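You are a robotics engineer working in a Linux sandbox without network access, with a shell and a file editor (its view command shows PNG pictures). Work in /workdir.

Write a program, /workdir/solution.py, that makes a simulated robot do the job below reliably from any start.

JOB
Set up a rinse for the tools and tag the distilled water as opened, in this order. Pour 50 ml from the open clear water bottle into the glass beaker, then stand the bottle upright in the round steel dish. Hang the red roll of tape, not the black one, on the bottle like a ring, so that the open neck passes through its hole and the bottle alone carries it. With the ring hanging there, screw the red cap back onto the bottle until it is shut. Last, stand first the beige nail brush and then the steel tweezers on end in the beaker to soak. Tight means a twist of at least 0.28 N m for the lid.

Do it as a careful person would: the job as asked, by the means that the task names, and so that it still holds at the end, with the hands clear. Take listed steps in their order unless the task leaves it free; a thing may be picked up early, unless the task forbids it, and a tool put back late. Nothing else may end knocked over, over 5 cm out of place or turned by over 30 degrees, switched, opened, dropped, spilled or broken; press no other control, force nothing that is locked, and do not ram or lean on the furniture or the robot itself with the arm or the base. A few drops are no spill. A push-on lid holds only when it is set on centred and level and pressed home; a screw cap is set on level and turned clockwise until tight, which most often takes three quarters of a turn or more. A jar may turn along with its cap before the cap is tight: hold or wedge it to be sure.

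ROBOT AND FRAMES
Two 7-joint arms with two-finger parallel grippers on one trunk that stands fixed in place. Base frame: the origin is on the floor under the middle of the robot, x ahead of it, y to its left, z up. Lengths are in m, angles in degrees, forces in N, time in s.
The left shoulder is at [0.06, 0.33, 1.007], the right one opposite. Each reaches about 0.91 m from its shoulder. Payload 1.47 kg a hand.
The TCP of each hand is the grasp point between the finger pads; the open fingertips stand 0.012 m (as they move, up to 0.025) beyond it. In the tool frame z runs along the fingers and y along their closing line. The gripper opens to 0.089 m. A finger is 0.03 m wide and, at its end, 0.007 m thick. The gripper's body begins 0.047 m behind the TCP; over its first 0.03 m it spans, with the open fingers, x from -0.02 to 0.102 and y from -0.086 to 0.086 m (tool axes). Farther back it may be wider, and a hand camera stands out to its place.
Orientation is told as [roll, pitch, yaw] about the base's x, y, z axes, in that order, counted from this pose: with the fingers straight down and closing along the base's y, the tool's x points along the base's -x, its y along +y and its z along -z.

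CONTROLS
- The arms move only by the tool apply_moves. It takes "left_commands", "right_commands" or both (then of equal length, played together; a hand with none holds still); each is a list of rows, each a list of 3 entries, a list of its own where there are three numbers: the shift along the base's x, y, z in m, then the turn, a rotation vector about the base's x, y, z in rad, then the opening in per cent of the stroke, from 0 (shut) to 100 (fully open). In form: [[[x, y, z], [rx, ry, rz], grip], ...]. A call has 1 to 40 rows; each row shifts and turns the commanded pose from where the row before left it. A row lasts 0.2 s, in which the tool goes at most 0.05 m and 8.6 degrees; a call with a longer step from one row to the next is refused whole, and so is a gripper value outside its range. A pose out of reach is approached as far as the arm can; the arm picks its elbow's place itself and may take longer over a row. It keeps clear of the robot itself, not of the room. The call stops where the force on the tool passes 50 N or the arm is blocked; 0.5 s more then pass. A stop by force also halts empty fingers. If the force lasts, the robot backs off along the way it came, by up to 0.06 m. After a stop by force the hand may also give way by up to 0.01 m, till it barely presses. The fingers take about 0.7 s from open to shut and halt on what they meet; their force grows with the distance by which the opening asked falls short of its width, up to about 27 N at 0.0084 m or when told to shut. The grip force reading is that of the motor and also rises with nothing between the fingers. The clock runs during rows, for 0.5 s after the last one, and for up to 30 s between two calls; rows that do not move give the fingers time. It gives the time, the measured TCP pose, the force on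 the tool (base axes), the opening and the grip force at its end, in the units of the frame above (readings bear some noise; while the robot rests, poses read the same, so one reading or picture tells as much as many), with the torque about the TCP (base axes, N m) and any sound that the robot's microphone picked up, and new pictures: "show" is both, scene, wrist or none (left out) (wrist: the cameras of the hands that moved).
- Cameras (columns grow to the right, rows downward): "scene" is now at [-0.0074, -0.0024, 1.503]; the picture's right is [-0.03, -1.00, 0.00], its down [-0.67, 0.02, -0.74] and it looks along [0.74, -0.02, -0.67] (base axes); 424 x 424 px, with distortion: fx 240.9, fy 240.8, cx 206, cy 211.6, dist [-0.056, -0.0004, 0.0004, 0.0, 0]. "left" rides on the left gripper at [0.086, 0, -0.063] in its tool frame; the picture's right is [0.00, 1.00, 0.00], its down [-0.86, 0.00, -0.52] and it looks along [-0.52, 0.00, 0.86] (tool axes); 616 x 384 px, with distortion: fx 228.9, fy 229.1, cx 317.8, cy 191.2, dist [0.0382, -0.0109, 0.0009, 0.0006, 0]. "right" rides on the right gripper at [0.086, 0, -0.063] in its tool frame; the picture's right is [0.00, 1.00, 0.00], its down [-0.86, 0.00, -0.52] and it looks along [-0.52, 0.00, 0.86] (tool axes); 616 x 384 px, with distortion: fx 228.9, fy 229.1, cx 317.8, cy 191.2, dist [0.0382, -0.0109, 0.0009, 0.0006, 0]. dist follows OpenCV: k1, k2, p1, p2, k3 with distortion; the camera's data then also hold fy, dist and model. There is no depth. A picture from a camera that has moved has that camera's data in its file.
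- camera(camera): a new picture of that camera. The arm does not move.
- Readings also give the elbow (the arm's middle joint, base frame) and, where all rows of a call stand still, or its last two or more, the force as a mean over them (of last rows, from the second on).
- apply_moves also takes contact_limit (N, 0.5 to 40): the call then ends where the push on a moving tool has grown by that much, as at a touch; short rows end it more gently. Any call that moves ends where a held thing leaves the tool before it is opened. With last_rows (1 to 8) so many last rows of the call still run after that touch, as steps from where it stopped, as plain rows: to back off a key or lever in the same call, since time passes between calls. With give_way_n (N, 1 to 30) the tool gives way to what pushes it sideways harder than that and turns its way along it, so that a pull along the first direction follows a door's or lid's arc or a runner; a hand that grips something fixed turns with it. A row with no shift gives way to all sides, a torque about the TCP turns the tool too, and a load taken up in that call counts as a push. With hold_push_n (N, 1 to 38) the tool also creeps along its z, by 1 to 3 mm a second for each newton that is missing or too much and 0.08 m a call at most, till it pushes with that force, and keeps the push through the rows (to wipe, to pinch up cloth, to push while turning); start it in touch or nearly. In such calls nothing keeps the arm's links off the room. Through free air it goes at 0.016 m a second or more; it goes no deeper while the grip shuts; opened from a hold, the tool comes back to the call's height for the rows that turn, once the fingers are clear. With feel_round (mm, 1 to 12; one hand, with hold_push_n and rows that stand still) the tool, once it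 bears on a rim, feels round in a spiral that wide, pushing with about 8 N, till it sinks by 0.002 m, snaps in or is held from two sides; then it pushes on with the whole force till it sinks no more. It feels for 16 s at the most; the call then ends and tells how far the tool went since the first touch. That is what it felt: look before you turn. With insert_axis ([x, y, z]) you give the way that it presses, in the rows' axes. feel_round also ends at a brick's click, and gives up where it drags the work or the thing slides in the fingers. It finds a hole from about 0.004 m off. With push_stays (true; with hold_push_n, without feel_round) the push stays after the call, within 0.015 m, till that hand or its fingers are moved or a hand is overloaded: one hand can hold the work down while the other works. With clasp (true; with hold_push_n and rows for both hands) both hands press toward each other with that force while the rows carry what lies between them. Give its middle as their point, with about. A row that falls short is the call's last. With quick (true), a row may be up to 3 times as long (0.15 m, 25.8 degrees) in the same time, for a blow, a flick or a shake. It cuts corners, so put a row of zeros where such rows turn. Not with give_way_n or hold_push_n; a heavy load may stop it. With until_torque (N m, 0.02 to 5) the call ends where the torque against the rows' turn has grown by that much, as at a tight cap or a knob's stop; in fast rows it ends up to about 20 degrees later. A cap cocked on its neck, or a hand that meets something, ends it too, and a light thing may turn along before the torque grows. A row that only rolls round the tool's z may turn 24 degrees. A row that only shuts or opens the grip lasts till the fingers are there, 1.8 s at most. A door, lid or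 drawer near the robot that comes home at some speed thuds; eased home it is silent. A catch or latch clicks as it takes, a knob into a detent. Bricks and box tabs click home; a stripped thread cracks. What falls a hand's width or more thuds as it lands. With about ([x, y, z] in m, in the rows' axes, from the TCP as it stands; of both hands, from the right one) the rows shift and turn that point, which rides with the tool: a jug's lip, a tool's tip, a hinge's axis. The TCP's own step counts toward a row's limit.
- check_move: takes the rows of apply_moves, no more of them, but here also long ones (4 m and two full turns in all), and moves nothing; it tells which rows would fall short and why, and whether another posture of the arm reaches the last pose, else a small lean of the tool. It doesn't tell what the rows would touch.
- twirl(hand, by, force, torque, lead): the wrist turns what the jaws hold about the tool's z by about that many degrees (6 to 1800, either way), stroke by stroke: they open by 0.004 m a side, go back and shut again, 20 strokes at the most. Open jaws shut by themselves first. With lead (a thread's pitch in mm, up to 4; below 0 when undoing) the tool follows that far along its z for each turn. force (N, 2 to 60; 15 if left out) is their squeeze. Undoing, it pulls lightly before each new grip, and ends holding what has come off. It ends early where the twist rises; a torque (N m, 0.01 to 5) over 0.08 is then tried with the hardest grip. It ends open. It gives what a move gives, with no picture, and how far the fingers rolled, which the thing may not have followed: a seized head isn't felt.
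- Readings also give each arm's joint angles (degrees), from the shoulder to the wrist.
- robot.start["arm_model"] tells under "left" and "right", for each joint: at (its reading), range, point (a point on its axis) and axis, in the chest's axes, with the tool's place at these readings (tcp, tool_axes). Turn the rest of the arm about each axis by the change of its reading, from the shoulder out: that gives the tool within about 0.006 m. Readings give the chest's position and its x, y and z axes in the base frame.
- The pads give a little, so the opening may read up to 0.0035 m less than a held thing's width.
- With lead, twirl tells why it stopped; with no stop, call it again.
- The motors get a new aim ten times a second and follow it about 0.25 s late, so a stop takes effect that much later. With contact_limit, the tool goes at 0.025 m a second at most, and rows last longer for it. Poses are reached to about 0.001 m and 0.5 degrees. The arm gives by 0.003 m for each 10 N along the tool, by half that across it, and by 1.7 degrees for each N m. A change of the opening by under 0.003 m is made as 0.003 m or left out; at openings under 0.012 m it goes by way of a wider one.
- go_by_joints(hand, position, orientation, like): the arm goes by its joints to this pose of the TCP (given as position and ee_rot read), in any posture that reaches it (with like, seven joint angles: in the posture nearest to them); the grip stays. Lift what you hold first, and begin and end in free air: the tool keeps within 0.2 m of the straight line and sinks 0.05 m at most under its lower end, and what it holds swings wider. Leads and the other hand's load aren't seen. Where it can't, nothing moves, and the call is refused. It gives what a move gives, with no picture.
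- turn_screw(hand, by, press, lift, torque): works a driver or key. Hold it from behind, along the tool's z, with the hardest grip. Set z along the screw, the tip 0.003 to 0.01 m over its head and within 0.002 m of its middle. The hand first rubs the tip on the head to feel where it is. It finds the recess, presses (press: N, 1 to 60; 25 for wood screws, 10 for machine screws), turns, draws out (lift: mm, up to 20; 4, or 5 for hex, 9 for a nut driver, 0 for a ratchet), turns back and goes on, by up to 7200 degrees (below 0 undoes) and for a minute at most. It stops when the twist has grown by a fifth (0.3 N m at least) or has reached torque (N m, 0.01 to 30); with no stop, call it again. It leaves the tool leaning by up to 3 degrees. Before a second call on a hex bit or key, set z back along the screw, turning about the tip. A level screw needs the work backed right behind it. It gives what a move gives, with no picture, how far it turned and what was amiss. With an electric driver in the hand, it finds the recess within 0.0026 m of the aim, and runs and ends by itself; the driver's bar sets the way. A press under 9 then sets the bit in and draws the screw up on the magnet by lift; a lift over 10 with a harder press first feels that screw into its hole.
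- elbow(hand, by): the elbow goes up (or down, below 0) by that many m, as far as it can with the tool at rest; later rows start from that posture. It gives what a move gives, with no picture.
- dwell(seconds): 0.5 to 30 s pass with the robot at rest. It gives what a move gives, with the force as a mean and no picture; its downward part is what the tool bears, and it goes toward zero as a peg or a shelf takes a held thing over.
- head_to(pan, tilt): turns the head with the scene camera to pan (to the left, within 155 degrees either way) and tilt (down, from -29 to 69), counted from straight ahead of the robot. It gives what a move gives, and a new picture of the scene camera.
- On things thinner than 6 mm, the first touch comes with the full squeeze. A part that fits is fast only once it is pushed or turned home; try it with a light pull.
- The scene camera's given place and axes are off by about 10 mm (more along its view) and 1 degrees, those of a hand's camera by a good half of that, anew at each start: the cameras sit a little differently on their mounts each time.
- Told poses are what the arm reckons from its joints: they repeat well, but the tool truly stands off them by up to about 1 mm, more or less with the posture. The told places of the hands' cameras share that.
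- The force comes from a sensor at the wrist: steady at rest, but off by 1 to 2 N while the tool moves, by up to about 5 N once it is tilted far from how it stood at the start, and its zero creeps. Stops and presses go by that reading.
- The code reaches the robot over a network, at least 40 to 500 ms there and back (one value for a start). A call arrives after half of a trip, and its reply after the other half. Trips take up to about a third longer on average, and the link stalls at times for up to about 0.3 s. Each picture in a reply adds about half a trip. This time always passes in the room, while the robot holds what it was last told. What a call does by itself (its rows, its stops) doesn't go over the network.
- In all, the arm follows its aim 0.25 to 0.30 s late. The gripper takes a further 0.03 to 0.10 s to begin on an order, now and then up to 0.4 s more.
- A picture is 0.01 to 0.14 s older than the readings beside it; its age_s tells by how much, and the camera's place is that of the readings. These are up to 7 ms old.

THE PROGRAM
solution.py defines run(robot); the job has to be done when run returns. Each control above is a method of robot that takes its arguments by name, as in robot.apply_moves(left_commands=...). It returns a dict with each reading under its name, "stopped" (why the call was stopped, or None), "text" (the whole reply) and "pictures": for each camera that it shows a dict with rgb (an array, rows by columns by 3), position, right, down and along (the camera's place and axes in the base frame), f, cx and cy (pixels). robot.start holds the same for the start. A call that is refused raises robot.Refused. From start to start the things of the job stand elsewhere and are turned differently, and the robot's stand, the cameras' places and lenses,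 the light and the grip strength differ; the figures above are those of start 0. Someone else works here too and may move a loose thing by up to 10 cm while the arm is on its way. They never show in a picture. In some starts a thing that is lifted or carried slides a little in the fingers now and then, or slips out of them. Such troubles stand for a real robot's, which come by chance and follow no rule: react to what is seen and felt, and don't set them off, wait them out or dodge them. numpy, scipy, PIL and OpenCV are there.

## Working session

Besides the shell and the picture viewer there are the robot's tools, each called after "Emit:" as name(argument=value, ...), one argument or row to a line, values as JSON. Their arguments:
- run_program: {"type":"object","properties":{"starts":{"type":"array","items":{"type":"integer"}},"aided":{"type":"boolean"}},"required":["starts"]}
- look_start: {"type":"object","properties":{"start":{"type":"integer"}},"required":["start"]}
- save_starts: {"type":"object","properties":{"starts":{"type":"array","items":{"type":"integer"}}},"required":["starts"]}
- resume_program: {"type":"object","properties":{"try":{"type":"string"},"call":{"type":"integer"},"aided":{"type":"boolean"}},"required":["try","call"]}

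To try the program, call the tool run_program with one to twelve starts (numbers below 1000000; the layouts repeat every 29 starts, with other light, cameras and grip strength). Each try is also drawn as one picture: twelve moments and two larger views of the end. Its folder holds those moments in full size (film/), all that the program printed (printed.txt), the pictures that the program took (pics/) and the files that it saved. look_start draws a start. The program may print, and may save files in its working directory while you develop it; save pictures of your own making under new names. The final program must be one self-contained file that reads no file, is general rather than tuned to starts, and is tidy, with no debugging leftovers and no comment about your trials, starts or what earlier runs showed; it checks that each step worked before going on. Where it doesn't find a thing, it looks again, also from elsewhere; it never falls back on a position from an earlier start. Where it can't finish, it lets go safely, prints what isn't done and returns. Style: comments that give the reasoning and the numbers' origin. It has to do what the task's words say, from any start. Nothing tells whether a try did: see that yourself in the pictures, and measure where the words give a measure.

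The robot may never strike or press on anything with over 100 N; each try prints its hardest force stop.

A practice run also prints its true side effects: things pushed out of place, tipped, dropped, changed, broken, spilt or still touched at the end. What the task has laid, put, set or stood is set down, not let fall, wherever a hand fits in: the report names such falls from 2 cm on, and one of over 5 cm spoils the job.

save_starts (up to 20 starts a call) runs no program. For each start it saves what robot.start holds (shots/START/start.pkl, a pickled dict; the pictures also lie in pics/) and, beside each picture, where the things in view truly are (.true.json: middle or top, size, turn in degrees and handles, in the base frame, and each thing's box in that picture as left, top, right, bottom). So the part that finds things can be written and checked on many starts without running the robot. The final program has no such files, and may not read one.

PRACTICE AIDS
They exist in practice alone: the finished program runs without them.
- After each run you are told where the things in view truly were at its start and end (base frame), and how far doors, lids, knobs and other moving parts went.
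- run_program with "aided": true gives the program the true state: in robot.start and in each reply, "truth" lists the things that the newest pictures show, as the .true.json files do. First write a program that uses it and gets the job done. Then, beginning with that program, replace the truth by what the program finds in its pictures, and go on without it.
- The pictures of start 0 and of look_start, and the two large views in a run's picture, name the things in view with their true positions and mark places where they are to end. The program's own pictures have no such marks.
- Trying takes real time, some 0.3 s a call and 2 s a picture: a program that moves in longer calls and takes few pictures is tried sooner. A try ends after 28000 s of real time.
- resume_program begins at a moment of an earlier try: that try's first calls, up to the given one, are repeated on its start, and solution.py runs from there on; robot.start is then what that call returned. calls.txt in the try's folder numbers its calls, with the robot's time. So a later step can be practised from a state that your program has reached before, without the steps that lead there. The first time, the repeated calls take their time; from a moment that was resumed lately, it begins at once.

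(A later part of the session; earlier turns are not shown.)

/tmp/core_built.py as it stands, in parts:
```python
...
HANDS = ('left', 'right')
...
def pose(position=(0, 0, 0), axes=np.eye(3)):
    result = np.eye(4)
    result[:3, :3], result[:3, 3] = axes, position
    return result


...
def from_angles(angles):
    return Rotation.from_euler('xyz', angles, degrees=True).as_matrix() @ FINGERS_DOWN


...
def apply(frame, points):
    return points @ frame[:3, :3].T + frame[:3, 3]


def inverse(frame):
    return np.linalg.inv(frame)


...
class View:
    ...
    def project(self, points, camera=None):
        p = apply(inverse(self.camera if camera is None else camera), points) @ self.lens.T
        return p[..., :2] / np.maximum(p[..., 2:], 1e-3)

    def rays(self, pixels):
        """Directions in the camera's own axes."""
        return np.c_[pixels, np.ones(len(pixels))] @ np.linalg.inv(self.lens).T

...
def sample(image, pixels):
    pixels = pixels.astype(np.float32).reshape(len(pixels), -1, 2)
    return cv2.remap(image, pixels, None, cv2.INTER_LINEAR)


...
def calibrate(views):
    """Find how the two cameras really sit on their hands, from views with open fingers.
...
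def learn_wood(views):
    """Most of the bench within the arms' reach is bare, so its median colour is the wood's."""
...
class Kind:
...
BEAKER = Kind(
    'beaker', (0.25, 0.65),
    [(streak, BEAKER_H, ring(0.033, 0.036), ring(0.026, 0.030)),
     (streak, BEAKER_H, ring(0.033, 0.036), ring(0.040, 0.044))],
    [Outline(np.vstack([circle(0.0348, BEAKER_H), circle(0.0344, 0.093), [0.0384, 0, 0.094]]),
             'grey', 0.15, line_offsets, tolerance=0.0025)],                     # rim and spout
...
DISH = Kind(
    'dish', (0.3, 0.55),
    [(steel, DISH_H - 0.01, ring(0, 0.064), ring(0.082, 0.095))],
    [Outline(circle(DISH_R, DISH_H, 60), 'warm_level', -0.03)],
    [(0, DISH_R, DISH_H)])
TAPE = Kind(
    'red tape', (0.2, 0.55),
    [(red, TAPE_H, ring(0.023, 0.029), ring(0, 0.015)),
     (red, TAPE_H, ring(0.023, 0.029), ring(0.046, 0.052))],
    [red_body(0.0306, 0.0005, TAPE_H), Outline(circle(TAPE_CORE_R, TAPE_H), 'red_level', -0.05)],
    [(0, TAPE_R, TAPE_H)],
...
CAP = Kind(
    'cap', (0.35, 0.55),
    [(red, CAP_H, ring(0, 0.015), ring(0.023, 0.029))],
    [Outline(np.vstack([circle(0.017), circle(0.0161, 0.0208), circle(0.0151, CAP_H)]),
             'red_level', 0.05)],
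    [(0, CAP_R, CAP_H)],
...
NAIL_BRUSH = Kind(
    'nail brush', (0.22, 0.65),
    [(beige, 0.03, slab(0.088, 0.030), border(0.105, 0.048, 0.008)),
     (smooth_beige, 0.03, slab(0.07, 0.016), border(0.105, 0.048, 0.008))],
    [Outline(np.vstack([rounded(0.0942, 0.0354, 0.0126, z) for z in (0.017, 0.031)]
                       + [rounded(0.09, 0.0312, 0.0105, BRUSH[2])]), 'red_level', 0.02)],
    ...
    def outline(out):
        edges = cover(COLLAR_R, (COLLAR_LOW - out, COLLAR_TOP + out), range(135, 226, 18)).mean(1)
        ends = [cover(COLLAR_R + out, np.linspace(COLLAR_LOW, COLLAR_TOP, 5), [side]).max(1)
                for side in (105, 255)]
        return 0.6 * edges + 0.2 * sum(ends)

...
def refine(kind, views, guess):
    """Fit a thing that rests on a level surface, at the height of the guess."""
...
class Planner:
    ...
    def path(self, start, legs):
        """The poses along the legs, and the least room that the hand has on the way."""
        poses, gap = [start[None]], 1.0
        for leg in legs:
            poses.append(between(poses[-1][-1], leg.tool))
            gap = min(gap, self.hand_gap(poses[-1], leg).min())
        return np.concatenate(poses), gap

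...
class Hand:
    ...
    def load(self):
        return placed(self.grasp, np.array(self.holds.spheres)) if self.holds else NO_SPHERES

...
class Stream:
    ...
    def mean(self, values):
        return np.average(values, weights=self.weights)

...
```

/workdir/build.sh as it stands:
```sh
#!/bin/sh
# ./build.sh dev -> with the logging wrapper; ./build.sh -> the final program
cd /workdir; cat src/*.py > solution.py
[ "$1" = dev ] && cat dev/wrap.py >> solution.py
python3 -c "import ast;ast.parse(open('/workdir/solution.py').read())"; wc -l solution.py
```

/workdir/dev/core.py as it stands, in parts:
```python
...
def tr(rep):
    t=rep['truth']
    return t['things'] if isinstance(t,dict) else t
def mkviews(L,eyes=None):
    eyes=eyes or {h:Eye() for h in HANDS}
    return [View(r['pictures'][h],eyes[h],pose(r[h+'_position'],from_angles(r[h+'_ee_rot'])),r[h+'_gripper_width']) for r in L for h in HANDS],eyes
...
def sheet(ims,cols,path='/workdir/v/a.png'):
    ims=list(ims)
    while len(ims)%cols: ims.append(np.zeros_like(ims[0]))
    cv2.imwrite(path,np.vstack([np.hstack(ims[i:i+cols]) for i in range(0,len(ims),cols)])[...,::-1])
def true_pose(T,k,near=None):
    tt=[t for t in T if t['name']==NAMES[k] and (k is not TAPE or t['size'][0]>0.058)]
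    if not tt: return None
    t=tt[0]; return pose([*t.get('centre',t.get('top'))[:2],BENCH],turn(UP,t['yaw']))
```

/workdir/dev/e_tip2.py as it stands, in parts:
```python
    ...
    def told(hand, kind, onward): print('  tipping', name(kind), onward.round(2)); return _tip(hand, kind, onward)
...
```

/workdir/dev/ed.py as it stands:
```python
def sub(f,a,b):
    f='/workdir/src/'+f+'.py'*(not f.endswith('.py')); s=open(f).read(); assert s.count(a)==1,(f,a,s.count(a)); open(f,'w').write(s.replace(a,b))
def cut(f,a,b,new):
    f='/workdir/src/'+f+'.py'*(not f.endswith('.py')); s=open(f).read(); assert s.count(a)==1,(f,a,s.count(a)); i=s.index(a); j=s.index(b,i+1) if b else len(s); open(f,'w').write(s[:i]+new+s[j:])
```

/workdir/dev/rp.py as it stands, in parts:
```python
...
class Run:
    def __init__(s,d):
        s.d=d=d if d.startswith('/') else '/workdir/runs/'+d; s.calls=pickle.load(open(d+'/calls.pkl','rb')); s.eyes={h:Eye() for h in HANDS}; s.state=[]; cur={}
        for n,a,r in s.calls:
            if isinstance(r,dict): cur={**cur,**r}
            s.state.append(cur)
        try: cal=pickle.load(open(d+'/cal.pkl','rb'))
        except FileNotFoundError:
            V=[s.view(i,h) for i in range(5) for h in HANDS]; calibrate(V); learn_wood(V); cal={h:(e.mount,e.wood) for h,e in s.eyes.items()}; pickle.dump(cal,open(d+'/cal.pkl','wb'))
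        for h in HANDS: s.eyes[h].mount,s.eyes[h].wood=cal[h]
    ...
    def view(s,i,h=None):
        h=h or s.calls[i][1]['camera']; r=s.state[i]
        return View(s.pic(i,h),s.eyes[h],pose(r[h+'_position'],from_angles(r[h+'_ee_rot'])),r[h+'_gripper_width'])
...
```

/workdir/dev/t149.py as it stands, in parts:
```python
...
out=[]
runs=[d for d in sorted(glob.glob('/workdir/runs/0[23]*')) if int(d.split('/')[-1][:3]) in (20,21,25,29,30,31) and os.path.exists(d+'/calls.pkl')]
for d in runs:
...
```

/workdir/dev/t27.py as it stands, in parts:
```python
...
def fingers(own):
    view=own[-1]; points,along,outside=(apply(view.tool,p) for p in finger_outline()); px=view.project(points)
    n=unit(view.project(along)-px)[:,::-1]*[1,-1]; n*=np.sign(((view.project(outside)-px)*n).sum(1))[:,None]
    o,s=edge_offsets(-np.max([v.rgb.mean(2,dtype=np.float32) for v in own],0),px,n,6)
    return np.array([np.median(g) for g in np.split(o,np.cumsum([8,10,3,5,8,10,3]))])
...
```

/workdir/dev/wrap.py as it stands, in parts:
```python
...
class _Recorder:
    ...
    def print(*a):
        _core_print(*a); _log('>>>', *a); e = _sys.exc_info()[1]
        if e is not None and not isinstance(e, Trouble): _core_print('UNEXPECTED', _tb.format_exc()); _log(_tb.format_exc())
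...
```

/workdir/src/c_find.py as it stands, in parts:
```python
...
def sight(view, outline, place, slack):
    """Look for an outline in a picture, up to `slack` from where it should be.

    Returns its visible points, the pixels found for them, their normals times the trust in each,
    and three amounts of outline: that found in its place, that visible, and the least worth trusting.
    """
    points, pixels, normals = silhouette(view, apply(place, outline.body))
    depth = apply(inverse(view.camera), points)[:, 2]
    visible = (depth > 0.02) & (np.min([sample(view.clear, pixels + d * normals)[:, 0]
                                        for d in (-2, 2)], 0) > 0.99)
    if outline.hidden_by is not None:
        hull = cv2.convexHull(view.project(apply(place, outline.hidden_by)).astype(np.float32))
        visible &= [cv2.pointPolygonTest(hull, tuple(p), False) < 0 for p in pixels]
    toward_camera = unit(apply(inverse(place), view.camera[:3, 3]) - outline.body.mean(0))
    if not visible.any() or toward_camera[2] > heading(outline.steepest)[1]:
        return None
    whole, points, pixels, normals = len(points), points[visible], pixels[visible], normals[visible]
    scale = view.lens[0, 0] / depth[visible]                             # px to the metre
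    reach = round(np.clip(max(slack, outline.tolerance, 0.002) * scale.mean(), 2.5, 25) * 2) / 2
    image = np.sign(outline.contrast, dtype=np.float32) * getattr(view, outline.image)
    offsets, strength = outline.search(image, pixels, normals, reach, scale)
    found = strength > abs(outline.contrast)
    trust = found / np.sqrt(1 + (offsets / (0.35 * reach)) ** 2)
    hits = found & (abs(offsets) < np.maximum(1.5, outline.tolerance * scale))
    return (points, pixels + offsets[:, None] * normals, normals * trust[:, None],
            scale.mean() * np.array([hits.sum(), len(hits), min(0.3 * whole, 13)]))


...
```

View /workdir/v/a.png

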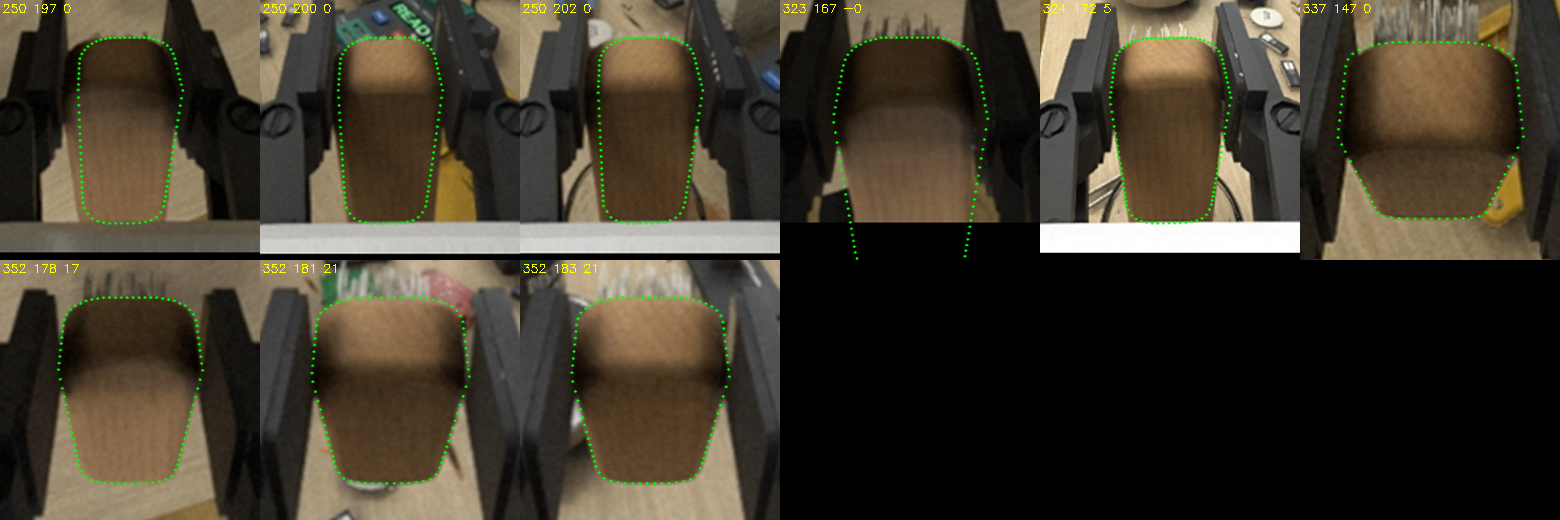

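```bash
cd /workdir/dev; export OMP_NUM_THREADS=1 OPENBLAS_NUM_THREADS=1; sed -n 1,66p ../src/b_camera.py; cat > t150.py <<'E'
from rp import *
runs=[d for d in sorted(glob.glob('/workdir/runs/0[23]*')) if int(d.split('/')[-1][:3]) in (20,21,25,29,30,31) and os.path.exists(d+'/calls.pkl')]
L=[]
for d in runs:
    R=Run(d)
    for h in HANDS:
        v=R.view(3,h); c=(inverse(v.tool)@v.camera); L.append((c[2,3],c[0,3],d[-3:],h,v))
# lowest visible ray in the tool's xz plane
L.sort(key=lambda l:l[0]); out=[]
for z,x,n,h,v in L[:18]:
    im=v.rgb[-90:].copy(); im=cv2.resize(im,(520,90)); cv2.putText(im,f'{n}{h[0]} {x*1000:.0f} {z*1000:.0f}',(2,12),0,.45,(255,255,0)); out.append(im)
sheet(out,3)
E
python3 t150.py
```

```text
# ------------------------------------------------------------------------------------- cameras

class Eye:
    """What is learnt about one hand camera: how it really sits, and how it shows the bench."""

    def __init__(self):
        self.mount = np.eye(4)
        self.wood = np.ones(3, np.float32)


class View:
    """One undistorted picture of a hand camera, with the tool's pose when it was taken."""

    def __init__(self, picture, eye, tool, width):
        self.eye, self.tool, self.width = eye, tool, width
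        self.lens = np.array([[picture['f'], 0, picture['cx']],
                              [0, picture['fy'], picture['cy']], [0, 0, 1.0]])
        self.told = pose(picture['position'],
                         np.column_stack([picture[k] for k in ('right', 'down', 'along')]))
        self.size = picture['rgb'].shape[1::-1]
        maps = cv2.initUndistortRectifyMap(self.lens, np.array(picture['dist'], float), None,
                                           self.lens, self.size, cv2.CV_32FC1)
        self.rgb = cv2.remap(picture['rgb'], *maps, cv2.INTER_CUBIC, None, cv2.BORDER_REPLICATE)
        self.covered = cv2.remap(np.ones(self.size[::-1], np.float32), *maps, cv2.INTER_LINEAR)

    @property
    def camera(self):
        return self.told @ self.eye.mount

    def project(self, points, camera=None):
        p = apply(inverse(self.camera if camera is None else camera), points) @ self.lens.T
        return p[..., :2] / np.maximum(p[..., 2:], 1e-3)

    def rays(self, pixels):
        """Directions in the camera's own axes."""
        return np.c_[pixels, np.ones(len(pixels))] @ np.linalg.inv(self.lens).T

    def without(self, bodies):
        """This view, less what the bodies cover. Each is the hull of spheres (x, y, z, radius)."""
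        ball = np.vstack([np.roll(circle(1.08, count=12), k, 1) for k in range(3)])
        other = copy.copy(self)
        other.clear = self.clear.copy()
        for spheres in bodies:
            points = (spheres[:, None, :3] + (spheres[:, None, 3:] + 0.003) * ball).reshape(-1, 3)
            points = points[apply(inverse(self.camera), points)[:, 2] > 0.01]
            if len(points):
                cv2.fillConvexPoly(other.clear, cv2.convexHull(self.project(points).astype(np.int32)), 0)
        return other

    @cached_property
    def clear(self):
        """1 where the picture shows the room, 0 on the hand's own fingers."""
        mask = self.covered.copy()
        tip, inner = tip_reach(self.width), self.width / 2
        plate = [[x, y, z] for x in (-0.016, 0.016) for y in (inner - 0.001, inner + 0.014)
                 for z in (tip - 0.002, tip - 0.05)]
        link = [[x, y, z] for x in (-0.012, 0.016)
                for y, z in ((inner - 0.004, tip - 0.045), (inner + 0.016, tip - 0.04),
                             (0.06 + 0.6 * inner, tip - 0.075), (inner - 0.004, tip - 0.07))]
        for part in (plate, link):
            for side in (1, -1):
                pixels = self.project(apply(self.tool, np.array(part) * [1, side, 1]))
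                cv2.fillConvexPoly(mask, cv2.convexHull(pixels.astype(np.int32)), 0)
        return mask
```

View /workdir/v/a.png

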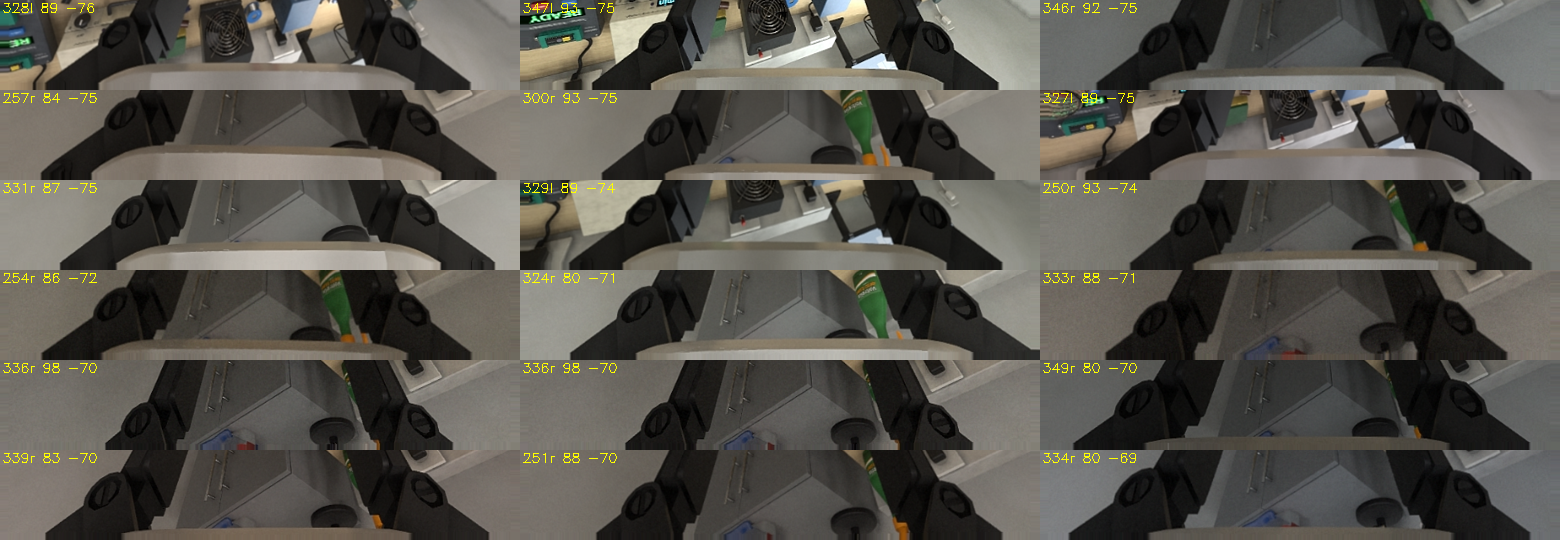

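```bash
cd /workdir/dev; export OMP_NUM_THREADS=1 OPENBLAS_NUM_THREADS=1; cat > t151.py <<'E'
from rp import *
rows={'328l':63,'347l':68,'346r':68,'257r':55,'300r':75,'327l':60,'331r':62,'329l':62,'250r':73,'254r':70,'324r':69,'349r':77,'339r':78,'334r':77}
V=[]
for k,r in rows.items():
    d=[d for d in sorted(glob.glob('/workdir/runs/0[23]*'+k[:3])) if int(d.split('/')[-1][:3]) in (20,21,25,29,30,31)][0]
    v=Run(d).view(3,{'l':'left','r':'right'}[k[3]]); c=inverse(v.tool)@v.camera; ray=c[:3,:3]@v.rays(np.array([[v.lens[0,2],294+r]]))[0]
    V.append((k,v,294+r)); print(k,[round(1000*(c[2,3]+(x-c[0,3])*ray[2]/ray[0]),1) for x in (0.0,0.02,0.03,0.04,0.05)])
for x,z in ((0.02,-0.047),(0.03,-0.052),(0.035,-0.055)):
    print(x,z,[int(v.project(apply(v.tool,np.array([[x,0,z]])))[0,1]-r) for k,v,r in V])
E
python3 t151.py
```

```text
328l [np.float64(-37.0), np.float64(-45.6), np.float64(-49.9), np.float64(-54.2), np.float64(-58.6)]
347l [np.float64(-36.7), np.float64(-45.0), np.float64(-49.1), np.float64(-53.3), np.float64(-57.4)]
346r [np.float64(-36.9), np.float64(-45.2), np.float64(-49.4), np.float64(-53.5), np.float64(-57.7)]
257r [np.float64(-36.5), np.float64(-45.7), np.float64(-50.3), np.float64(-54.9), np.float64(-59.4)]
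300r [np.float64(-38.8), np.float64(-46.6), np.float64(-50.5), np.float64(-54.4), np.float64(-58.3)]
327l [np.float64(-37.0), np.float64(-45.5), np.float64(-49.7), np.float64(-54.0), np.float64(-58.2)]
331r [np.float64(-37.8), np.float64(-46.2), np.float64(-50.5), np.float64(-54.7), np.float64(-58.9)]
329l [np.float64(-36.6), np.float64(-45.1), np.float64(-49.4), np.float64(-53.6), np.float64(-57.9)]
250r [np.float64(-38.1), np.float64(-45.9), np.float64(-49.8), np.float64(-53.7), np.float64(-57.6)]
254r [np.float64(-37.2), np.float64(-45.2), np.float64(-49.2), np.float64(-53.2), np.float64(-57.2)]
324r [np.float64(-38.9), np.float64(-47.0), np.float64(-51.0), np.float64(-55.0), np.float64(-59.0)]
349r [np.float64(-38.8), np.float64(-46.6), np.float64(-50.5), np.float64(-54.4), np.float64(-58.2)]
339r [np.float64(-38.7), np.float64(-46.2), np.float64(-49.9), np.float64(-53.7), np.float64(-57.5)]
334r [np.float64(-38.8), np.float64(-46.4), np.float64(-50.2), np.float64(-54.0), np.float64(-57.7)]
0.02 -0.047 [5, 8, 8, 5, 2, 6, 3, 8, 4, 8, 0, 2, 4, 3]
0.03 -0.052 [10, 14, 13, 9, 8, 11, 8, 13, 11, 15, 6, 10, 13, 12]
0.035 -0.055 [16, 21, 20, 14, 15, 18, 14, 20, 18, 24, 14, 19, 23, 22]
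```

```bash
cd /workdir/dev; export OMP_NUM_THREADS=1 OPENBLAS_NUM_THREADS=1; cat > e64.py <<'E'
from ed import *
sub('b_camera','''        for part in (plate, link):
''','''        body = [[x, y, z] for x in (0, 0.03) for y in (0, 0.05) for z in (-0.048, -0.058)]
        for part in (plate, link, body):
''')
sub('b_camera',"0 on the hand's own fingers.","0 on the hand itself.")
E
PYTHONPATH=. python3 e64.py; python3 t149.py
```

```text
020_start250 cam [0.095, -0.009, -0.072] x^88 [-2,1 -0° ] [4,0 5° ] [4,-0 5° ]
029_start323 cam [0.087, 0.001, -0.054] x^88 [6,-6 -0° ] [3,1 -0° ] [3,1 -0° ]
029_start333 no start 0.68
030_start337 cam [0.088, 0.001, -0.058] x^108 [3,-3 0° ] [5,-3 0° ] [5,-3 0° ]
031_start352 cam [0.082, -0.001, -0.061] x^88 [2,17 17° LOOSE] [5,16 21° ] [5,16 21° ]
```

View /workdir/v/a.png

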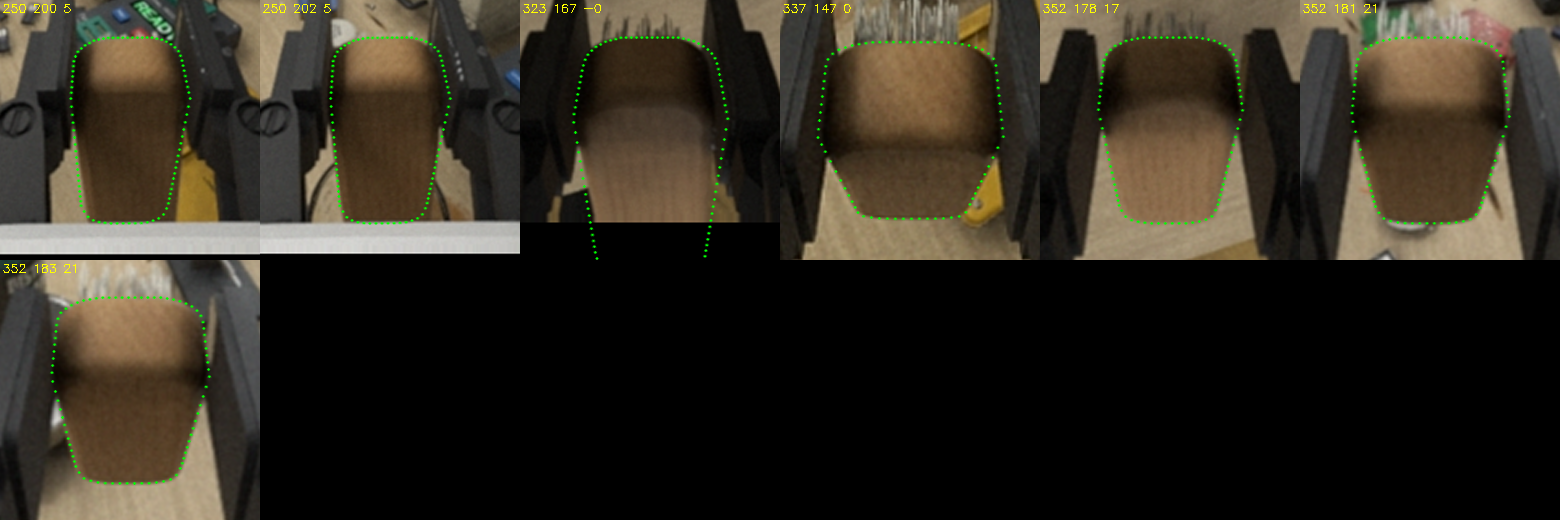

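```bash
cd /workdir/dev; export OMP_NUM_THREADS=1 OPENBLAS_NUM_THREADS=1; cat > e65.py <<'E'
from ed import *
sub('c_find','''    found = strength > abs(outline.contrast)
''','''    targets = pixels + offsets[:, None] * normals
    found = (strength > abs(outline.contrast)) & (sample(view.clear, targets)[:, 0] > 0)
''')
sub('c_find','''    return (points, pixels + offsets[:, None] * normals, normals * trust[:, None],''','''    return (points, targets, normals * trust[:, None],''')
E
PYTHONPATH=. python3 e65.py; python3 t149.py; cd ..; ./build.sh dev; cd dev;  (for r in 031_start345 031_start346 031_start347 031_start348 031_start349; do echo == $r; N=1 python3 smoke.py $r 2>&1 | head -12; done > /tmp/s1.txt &  for r in 031_start350 031_start354 031_start336 031_start351 ; do echo == $r; N=2 python3 smoke.py $r 2>&1 | head -12; done > /tmp/s2.txt; wait); cat /tmp/s1.txt /tmp/s2.txt | cut -c1-150
```

```text
020_start250 cam [0.095, -0.009, -0.072] x^88 [-2,1 -0° ] [-7,11 0° ] [-8,11 0° ]
029_start323 cam [0.087, 0.001, -0.054] x^88 [5,-6 -0° ] [3,1 -0° ] [3,1 -0° ]
029_start333 no start 0.68
030_start337 cam [0.088, 0.001, -0.058] x^108 [3,-3 0° ] [5,-3 0° ] [5,-3 0° ]
031_start352 cam [0.082, -0.001, -0.061] x^88 [2,16 17° LOOSE] [5,16 21° ] [5,16 21° ]
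2546 solution.py
== 031_start345
poured 52 ml
done
== 031_start346
poured 50 ml
done
== 031_start347
poured 52 ml
done
== 031_start348
poured 50 ml
done
== 031_start349
poured 50 ml
  differs 216 soak_tweezers/soak/take/reach_for/put_down/lower/move [ 0.  0. 15.] [0. 0. 0.]
stand the tweezers in the beaker: the right hand did not get there: out of reach
  differs 217 soak_tweezers/soak/take/reach_for/put_down/lower/touch [ 0.2 -0.2 62.8] [-0.  -0.2  0.1]
stand the tweezers in the beaker: the right hand did not get there: stopped in row 13 (right hand): the force on the tool changed by as much as was as
diverged at 218/244: check_move
== 031_start350
poured 49 ml
done
== 031_start354
poured 51 ml
hang the red tape on the bottle: the red tape had been moved
done
== 031_start336
poured 49 ml
done
== 031_start351
poured 50 ml
hang the red tape on the bottle: the red tape had been moved
  differs 215 recover/back_out/move [  -6.    -9.  -118.4] [ 0.1 -0.1 -2.3]
stand the tweezers in the beaker: the fingers met something on their way to the tweezers
diverged at 216/290: apply_moves
```

```bash
cd /workdir/dev; export OMP_NUM_THREADS=1 OPENBLAS_NUM_THREADS=1; cat > t152.py <<'E'
from rp import *
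R=Run('020_start250'); out=[]
for i in (3,197,200,202):
    v=R.view(i,'right'); print((inverse(v.tool)@v.told)[:3,3]*1000,(inverse(v.tool)@v.camera)[:3,3]*1000)
    im=v.rgb.copy(); e=cv2.Canny((v.clear*255).astype(np.uint8),50,100); im[e>0]=(0,255,0); out.append(im)
sheet(out,2)
E
python3 t152.py
```

```text
[ 85.9    1.73 -64.25] [ 92.79  -7.55 -74.24]
[ 86.67  -1.75 -64.51] [ 93.54 -11.02 -74.52]
[ 87.31   0.74 -61.61] [ 94.18  -8.53 -71.61]
[ 87.8    0.3  -61.58] [ 94.68  -8.98 -71.56]
```

View /workdir/v/a.png

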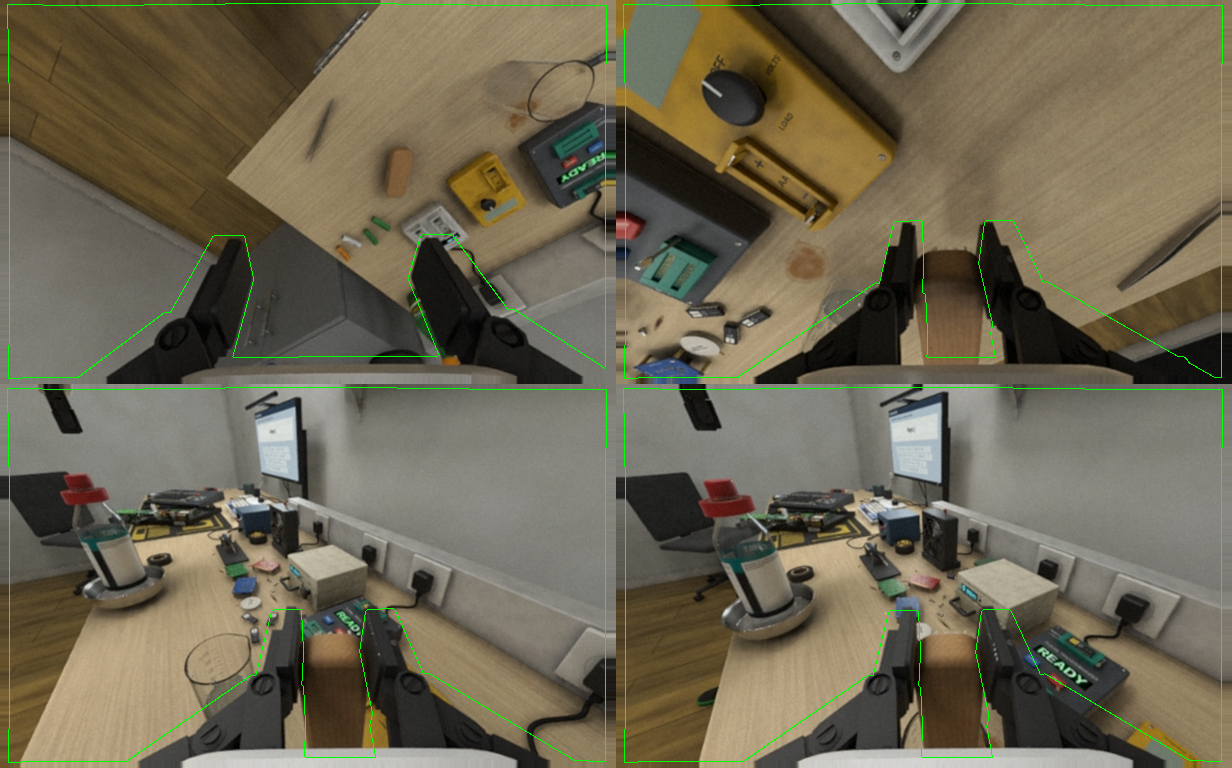

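```bash
cd /workdir/dev; export OMP_NUM_THREADS=1 OPENBLAS_NUM_THREADS=1; cat > t153.py <<'E'
from rp import *
for d in ('020_start250','031_start352','031_start343','031_start345','030_start337'):
    calls=pickle.load(open('/workdir/runs/'+d+'/calls.pkl','rb')); cur={}
    A={h:[] for h in HANDS}
    for i,(n,a,r) in enumerate(calls):
        if not isinstance(r,dict): continue
        cur={**cur,**r}
        for h,p in (r.get('pictures') or {}).items():
            if h in HANDS:
                T=pose(cur[h+'_position'],from_angles(cur[h+'_ee_rot'])); Cm=pose(p['position'],np.column_stack([p[k] for k in ('right','down','along')]))
                A[h].append((i,T,Cm))
    for h in HANDS:
        # camera = tool @ m + b
        M=np.vstack([np.hstack([T[:3,:3],np.eye(3)]) for _,T,_ in A[h]]); y=np.concatenate([Cm[:3,3]-T[:3,3] for _,T,Cm in A[h]])
        x=np.linalg.lstsq(M,y,rcond=None)[0]; res=(y-M@x).reshape(-1,3)
        rel=np.array([Rotation.from_matrix(T[:3,:3].T@Cm[:3,:3]).as_rotvec() for _,T,Cm in A[h]]); 
        Rm=Rotation.from_rotvec(rel); ang=np.degrees((Rm*Rm.mean().inv()).magnitude())
        print(d,h,len(A[h]),'m',(x[:3]*1000).round(1),'b',(x[3:]*1000).round(1),'res',(res.std(0)*1000).round(2),(abs(res).max()*1000).round(1),'ang',ang.mean().round(2),ang.max().round(2))
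E
python3 t153.py; sed -n 165,290p ../src/b_camera.py
```

```text
020_start250 left 32 m [ 86.2  -0.  -63.1] b [0.  0.6 0.7] res [0.16 0.17 0.16] 0.4 ang 0.06 0.1
020_start250 right 30 m [ 86.1  -0.1 -63.2] b [1.3 1.  1.4] res [0.21 0.28 0.24] 1.0 ang 0.07 0.16
031_start352 left 21 m [ 86.2   0.  -63.1] b [ 0.  -0.5  0.5] res [0.09 0.14 0.16] 0.4 ang 0.08 0.17
031_start352 right 55 m [ 86.2  -0.1 -63.1] b [-1.  -0.8  1.2] res [0.15 0.19 0.18] 0.7 ang 0.08 0.16
031_start343 left 45 m [ 86.2   0.  -63.2] b [0.4 0.1 0.5] res [0.22 0.27 0.25] 0.7 ang 0.09 0.17
031_start343 right 63 m [ 86.2  -0.  -63.2] b [ 0.9 -1.   1.2] res [0.22 0.32 0.23] 1.0 ang 0.08 0.19
031_start345 left 21 m [ 86.2   0.1 -63.5] b [ 0.4 -0.2  0.1] res [0.25 0.25 0.3 ] 0.9 ang 0.07 0.11
031_start345 right 38 m [ 87.4   0.  -62.4] b [ 0.4 -1.   1. ] res [0.2  0.24 0.22] 0.7 ang 0.07 0.17
030_start337 left 21 m [ 86.3  -0.  -63.4] b [ 0.1 -0.4  0.4] res [0.23 0.34 0.32] 1.2 ang 0.06 0.11
030_start337 right 32 m [ 86.2  -0.  -63.1] b [-0.6 -1.1  1.2] res [0.25 0.23 0.3 ] 0.7 ang 0.07 0.23
    rays, codes = [], []
    for view in views:
        keys, code = sift.detectAndCompute(cv2.cvtColor(view.rgb, cv2.COLOR_RGB2GRAY), None)
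        sharp = np.array([k.size < 12 for k in keys])
        rays.append(view.rays(np.array([k.pt for k in keys]))[sharp])
        codes.append(np.sqrt(code / code.sum(1, keepdims=True))[sharp])
    first = np.cumsum([0] + [len(r) for r in rays])
    pairs = []
    for i, one in enumerate(views):
        for j, other in enumerate(views[:i]):
            likeness = codes[i] @ codes[j].T
            b, best = likeness.argmax(1), likeness.max(1)
            mutual = likeness.argmax(0)[b] == np.arange(len(b))
            likeness[np.arange(len(b)), b] = -1
            a = np.nonzero(mutual & (1 - best < 0.64 * (1 - likeness.max(1))))[0]   # ratio 0.8
            b = b[a]
            # Keep the pairs whose rays meet near the bench, within twice the cameras' error.
            u, v = rays[i][a] @ one.told[:3, :3].T, rays[j][b] @ other.told[:3, :3].T
            base, normal = other.told[:3, 3] - one.told[:3, 3], np.cross(u, v)
            s, t = ((np.cross(base, w) * normal).sum(1) / ((normal ** 2).sum(1) + 1e-12)
                    for w in (v, u))
            point = one.told[:3, 3] + u * s[:, None]
            miss = np.linalg.norm(u * s[:, None] - base - v * t[:, None], axis=1)
            good = ((miss < 0.025) & (abs(point[:, 2] - BENCH - 0.07) < 0.13)
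                    & (np.minimum(s, t) > 0.15) & (np.maximum(s, t) < 0.8))
            pairs.append(np.c_[a[good] + first[i], b[good] + first[j]])
    pairs = np.vstack(pairs)
    graph = coo_matrix((np.ones(len(pairs)), pairs.T), (first[-1], first[-1]))
    label = connected_components(graph, directed=False)[1]
    seen_in = np.repeat(np.arange(len(views)), np.diff(first))
    sightings = np.bincount(label)
    distinct = np.bincount(np.unique(np.c_[label, seen_in], axis=0)[:, 0])
    keep = ((sightings >= 2) & (sightings == distinct))[label]
    return np.unique(label[keep], return_inverse=True)[1], seen_in[keep], np.vstack(rays)[keep]


def finger_outline():
    """Points on the outline of the open fingers, in tool axes, and points just outside it.

    The figures are the edges as they show in calibrated pictures: the pad's end and its lower
    edge, then the end and the outer edge of the face toward the camera.
    """
    edges = [([9.5, 44.15, 10.1], [-8.5, 44.15, 10.1], [0, 0, 1], 8),
             ([-14.3, 44.15, 3.2], [-14.3, 44.15, -16.8], [-1, 0, 0], 10),
             ([15.5, 47, 9.55], [15.5, 49.5, 9.55], [0, 0, 1], 3),
             ([15.5, 51.31, 5.2], [15.5, 51.31, -1.8], [0, 1, 0], 5)]
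    points = np.vstack([np.linspace(a, b, n) for a, b, _, n in edges])
    outside = points + np.vstack([[out] * n for _, _, out, n in edges])
    along = points + np.vstack([[unit(np.subtract(b, a))] * n for a, b, _, n in edges])
    return [np.vstack([p, p * [1, -1, 1]]) / 1000 for p in (points, along, outside)]


def calibrate(views):
    """Find how the two cameras really sit on their hands, from views with open fingers.

    The rays to each matched point must meet, and each camera must see its own fingers where
    they are. The first fixes the far field, the second the near field where the grasps happen.
    """
    eyes = list(dict.fromkeys(view.eye for view in views))
    owner = np.array([eyes.index(view.eye) for view in views])
    point, seen_in, rays = match_features(views)
    told = np.array([view.told for view in views])
    focal = views[0].lens[0, 0]

    def misses(x, weight):
        # Besides the two mounts, each view has its own small error: that of the arm's pose.
        six = x[:12].reshape(2, 6)[owner] + x[12:].reshape(-1, 6)
        origin = (told[:, :3, 3] + np.einsum('vij,vj->vi', told[:, :3, :3], six[:, :3]))[seen_in]
        axes = (told[:, :3, :3] @ Rotation.from_rotvec(six[:, 3:]).as_matrix())[seen_in]
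        d = unit(np.einsum('nij,nj->ni', axes, rays))
        across = (np.eye(3) - d[:, :, None] * d[:, None]) * weight[:, None, None]
        terms = np.concatenate([across, across @ origin[..., None]], 2).reshape(-1, 12)
        sums = np.stack([np.bincount(point, t) for t in terms.T], 1).reshape(-1, 3, 4)
        places = np.linalg.solve(sums[..., :3] + 1e-9 * np.eye(3), sums[..., 3:])[..., 0]
        local = np.einsum('nij,ni->nj', axes, places[point] - origin)
        return (local[:, :2] / local[:, 2:] - rays[:, :2]) * focal, local[:, 2]

    def finger_edges(k, x, reach):
        # The brightest of all views shows the black fingers against a light ground.
        own = [view for view in views if view.eye is eyes[k]]
        view, camera = own[-1], own[-1].told @ nudge(x[6 * k:6 * k + 6])
        points, along, outside = (apply(view.tool, p) for p in finger_outline())
        pixels = view.project(points, camera)
        normals = unit(view.project(along, camera) - pixels)[:, ::-1] * [1, -1]
        normals *= np.sign(((view.project(outside, camera) - pixels) * normals).sum(1))[:, None]
        dark = -np.max([v.rgb.mean(2, dtype=np.float32) for v in own], 0)
        offsets, strength = edge_offsets(dark, pixels, normals, reach)
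        target = pixels + offsets[:, None] * normals
        trust = (strength > 15) / np.sqrt(1 + (offsets / (0.4 * reach)) ** 2)
        return lambda x: trust * ((view.project(
            points, view.told @ nudge(x[6 * k:6 * k + 6])) - target) * normals).sum(1)

    spread = np.r_[np.tile([0.004, 0.004, 0.008] + [0.008] * 3, 2),
                   np.tile([0.0004] * 3 + [0.0007] * 3, len(views))]
    x, weight = np.zeros(len(spread)), np.ones(len(point))
    # Each round tolerates less (px). The fingers join in once they are near enough to be found.
    for scale, reach in ((4, 0), (2, 0), (1, 14), (1, 9), (0.6, 5), (0.4, 3), (0.4, 3), (0.4, 3)):
        miss, depth = misses(x, weight)
        trust = 1 / (1 + (miss ** 2).sum(1) / scale ** 2) ** (1 if scale > 0.5 else 2)
        weight = trust * (0.4 / np.maximum(depth, 0.1)) ** 2 + 1e-6
        fingers = [finger_edges(k, x, reach) for k in range(2) if reach]
        x = gauss_newton(lambda x: np.concatenate(
            [(misses(x, weight)[0] * np.sqrt(trust)[:, None]).ravel()] + [f(x) for f in fingers]) / 0.3,
            x, spread)
    for k, eye in enumerate(eyes):
        eye.mount = nudge(x[6 * k:6 * k + 6])
    return int((np.linalg.norm(misses(x, weight)[0], axis=1) < 0.5).sum())


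def learn_wood(views):
    """Most of the bench within the arms' reach is bare, so its median colour is the wood's."""
    grid = np.stack(np.meshgrid(np.arange(0.5, 0.76, 0.005), np.arange(-0.45, 0.6, 0.005),
                                [BENCH]), -1).reshape(-1, 3)
    for eye in {view.eye for view in views}:
        colours = []
        for view in (v for v in views if v.eye is eye):
            pixels = view.project(grid)
            colours.append(sample(view.rgb, pixels)[sample(view.clear, pixels) > 0.99])
        colours = np.vstack(colours).astype(np.float32) + 1
        level = colours.mean(1, keepdims=True)
        eye.wood = np.median(colours / level, 0) * np.median(level)
```

```bash
cd /workdir/dev; export OMP_NUM_THREADS=1 OPENBLAS_NUM_THREADS=1; python3 -c "
import pickle; c=pickle.load(open('cal2.pkl','rb')); print(len(c),list(c)[:3],list(c)[-2:])"; cat > t154.py <<'E'
from core import *
c=pickle.load(open('cal2.pkl','rb')); keys=list(c)[int(sys.argv[1])::2][:9]
_gn=C.gauss_newton; last={}
def gn(f,x,s):
    r=_gn(f,x,s); last['x']=r; return r
for f in keys:
    L=pickle.load(open(f if f.startswith('/') else '/workdir/'+f.lstrip('./'),'rb')); T=sum((tr(r) for r in L),[])
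    for mode in 'AB':
        V,eyes=mkviews(L)
        b={h:np.mean([v.told[:3,3]-apply(v.tool,np.array([0.0862,0,-0.0631])) for v in V if v.eye is eyes[h]],0) for h in HANDS}
        if mode=='B':
            for v in V: v.told=pose(apply(v.tool,np.array([0.0862,0,-0.0631])),v.told[:3,:3])
        C.gauss_newton=gn; n=calibrate(V); x=last['x'][12:].reshape(-1,6); C.gauss_newton=_gn; learn_wood(V)
        err={}
        for k in (TAPE,CAP,NAIL_BRUSH,BEAKER,DISH):
            P=true_pose(T,k)
            if P is None: continue
            h='left' if P[1,3]>0.1 else 'right'
            p,s=refine(k,[v for v in V[2:] if v.eye is eyes[h]],P); err[k.name]=(p[:2,3]-P[:2,3])*1000
        print(f.split('/')[-2],mode,n,'view corr',(1000*np.sqrt((x[:,:3]**2).mean())).round(2),'b',(b['left']*1000).round(1),(b['right']*1000).round(1),'err',*[e.round(1) for e in err.values()],'rms',np.sqrt(np.mean([e@e for e in err.values()])).round(2))
E
(python3 t154.py 0 > /tmp/a0.txt 2>&1 & python3 t154.py 1 > /tmp/a1.txt 2>&1; wait); cat /tmp/a0.txt /tmp/a1.txt
```

```text
12 ['../runs/006_start29/log.pkl', '../runs/006_start30/log.pkl', '../runs/006_start31/log.pkl'] ['../runs/006_start39/log.pkl', '../runs/006_start40/log.pkl']
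006_start29 A 1184 view corr 0.2 b [-0.5  0.1  0.5] [-0.3  1.2  1.4] err [ 0.4 -0.3] [ 0.8 -0.8] [-0.5 -0. ] [-0.9 -0.6] [-0.1  0.5] rms 0.81
006_start29 B 1196 view corr 0.14 b [-0.5  0.1  0.5] [-0.3  1.2  1.4] err [ 0.3 -0.3] [ 0.8 -1. ] [-0.7  0.2] [-1.3 -0.2] [-0.1  0.4] rms 0.92
006_start31 A 1726 view corr 0.22 b [0.  0.5 0.5] [1.  0.6 1.2] err [ 1.  -0.5] [ 0.3 -0.8] [ 0.5 -0.7] [-0.1 -0.8] [-0.3  0.2] rms 0.84
006_start31 B 1735 view corr 0.17 b [0.  0.5 0.5] [1.  0.6 1.2] err [ 0.5 -0.5] [ 0.1 -0.9] [ 0.1 -0.1] [-0.5 -0.5] [-0.6  0.1] rms 0.66
006_start33 A 1591 view corr 0.26 b [0.5 0.2 0.6] [ 1.1 -0.6  1.1] err [0.8 1.4] [ 0.8 -0. ] [ 0.2 -0.3] [0.4 1. ] rms 1.08
006_start33 B 1589 view corr 0.21 b [0.5 0.2 0.6] [ 1.1 -0.6  1.1] err [0.5 1.3] [0.4 0. ] [-0.3  0.3] [-0.   1.1] rms 0.92
006_start35 A 1299 view corr 0.19 b [0.4 0.2 0.5] [ 1.5 -0.6  1.6] err [1.7 0.1] [ 1.9 -0.2] [ 0.6 -0.1] [ 0.8 -1.5] [0.7 0.6] rms 1.49
006_start35 B 1304 view corr 0.15 b [0.4 0.2 0.5] [ 1.5 -0.6  1.6] err [1.4 0.1] [ 1.5 -0.3] [-0.1  0.2] [ 0.1 -1. ] [0.4 0.6] rms 1.07
006_start37 A 1261 view corr 0.18 b [-0.4 -0.3  0.6] [-1.3  0.4  1.3] err [ 1.1 -0.2] [ 1.7 -0.7] [ 0.9 -1.3] [ 0.5 -1.3] [0.7 0.7] rms 1.4
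006_start37 B 1262 view corr 0.15 b [-0.4 -0.3  0.6] [-1.3  0.4  1.3] err [ 1.2 -0.1] [ 1.8 -0.7] [ 0.7 -1.1] [ 0.6 -0.9] [0.9 0.6] rms 1.36
006_start39 A 1312 view corr 0.3 b [ 0.1 -0.6  0.8] [-0.9 -1.3  1.5] err [ 1.  -0.4] [ 1.7 -0.3] [ 0.1 -1. ] [ 0.6 -2. ] [-0.3 -0. ] rms 1.39
006_start39 B 1307 view corr 0.3 b [ 0.1 -0.6  0.8] [-0.9 -1.3  1.5] err [ 1.2 -0.1] [1.7 0.4] [-0.1 -0.4] [ 0.7 -1.4] [-0.1  0.1] rms 1.21
006_start30 A 1215 view corr 0.27 b [-0.2  0.3  0.7] [0.5 1.6 1.7] err [0.3 0.5] [1.2 0.4] [-0.2 -0.8] [-0.1 -0.7] [-0.3  1.5] rms 1.06
006_start30 B 1213 view corr 0.17 b [-0.2  0.3  0.7] [0.5 1.6 1.7] err [-0.2  0.4] [0.7 0.2] [-0.5 -0.4] [-0.8 -0.5] [-0.7  1.3] rms 0.92
006_start32 A 1745 view corr 0.29 b [0.1 0.6 0.7] [1.4 1.1 1.6] err [1.2 0.4] [ 2.1 -0.1] [ 0.4 -1.1] [-0.6 -1.7] [-0.  1.] rms 1.52
006_start32 B 1745 view corr 0.14 b [0.1 0.6 0.7] [1.4 1.1 1.6] err [0.6 0.3] [1.  0.5] [-0.7 -0. ] [-1.  -1.1] [-0.5  1.1] rms 1.06
006_start34 A 1314 view corr 0.17 b [ 0.6 -0.3  0.7] [ 0.2 -1.4  1.4] err [ 0.3 -0.9] [ 0.3 -2.1] [ 0.2 -2.1] [-0.2 -2.1] [-0.8 -0.1] rms 1.72
006_start34 B 1323 view corr 0.14 b [ 0.6 -0.3  0.7] [ 0.2 -1.4  1.4] err [ 0.3 -0.5] [-0.  -0.8] [-0.  -1.2] [-0.4 -1. ] [-0.8  0.2] rms 0.94
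006_start36 A 1200 view corr 0.17 b [-0.6 -0.3  0.7] [-1.5  0.7  1.6] err [0.8 0.7] [ 0.8 -0.3] [0.2 0.4] [-0.3  0.5] [-0.5  0.8] rms 0.81
006_start36 B 1191 view corr 0.14 b [-0.6 -0.3  0.7] [-1.5  0.7  1.6] err [0.7 0.2] [ 1.1 -0.6] [0.  0.6] [-0.7  0.3] [-0.4  0.6] rms 0.83
006_start38 A 1520 view corr 0.19 b [ 0.2 -0.4  0.6] [-0.7 -1.1  1.3] err [ 0.9 -1.4] [ 1.  -1.6] [-0.3 -1.1] [-0.1 -1.8] [-0.2 -0.5] rms 1.51
006_start38 B 1516 view corr 0.18 b [ 0.2 -0.4  0.6] [-0.7 -1.1  1.3] err [ 0.8 -1.2] [ 1.1 -0.8] [-0.5 -0.8] [-0.1 -1. ] [-0.2 -0.5] rms 1.11
006_start40 A 1146 view corr 0.2 b [-0.8  0.1  0.8] [-0.9  1.3  1.7] err [ 0.9 -0.6] [ 1.4 -1.1] [ 0.8 -1. ] [ 1.  -1.2] [ 0.1 -0. ] rms 1.28
006_start40 B 1154 view corr 0.15 b [-0.8  0.1  0.8] [-0.9  1.3  1.7] err [ 1.  -0.9] [ 1.4 -1.3] [ 0.6 -1.1] [ 0.4 -1.4] [ 0.2 -0.3] rms 1.35
```

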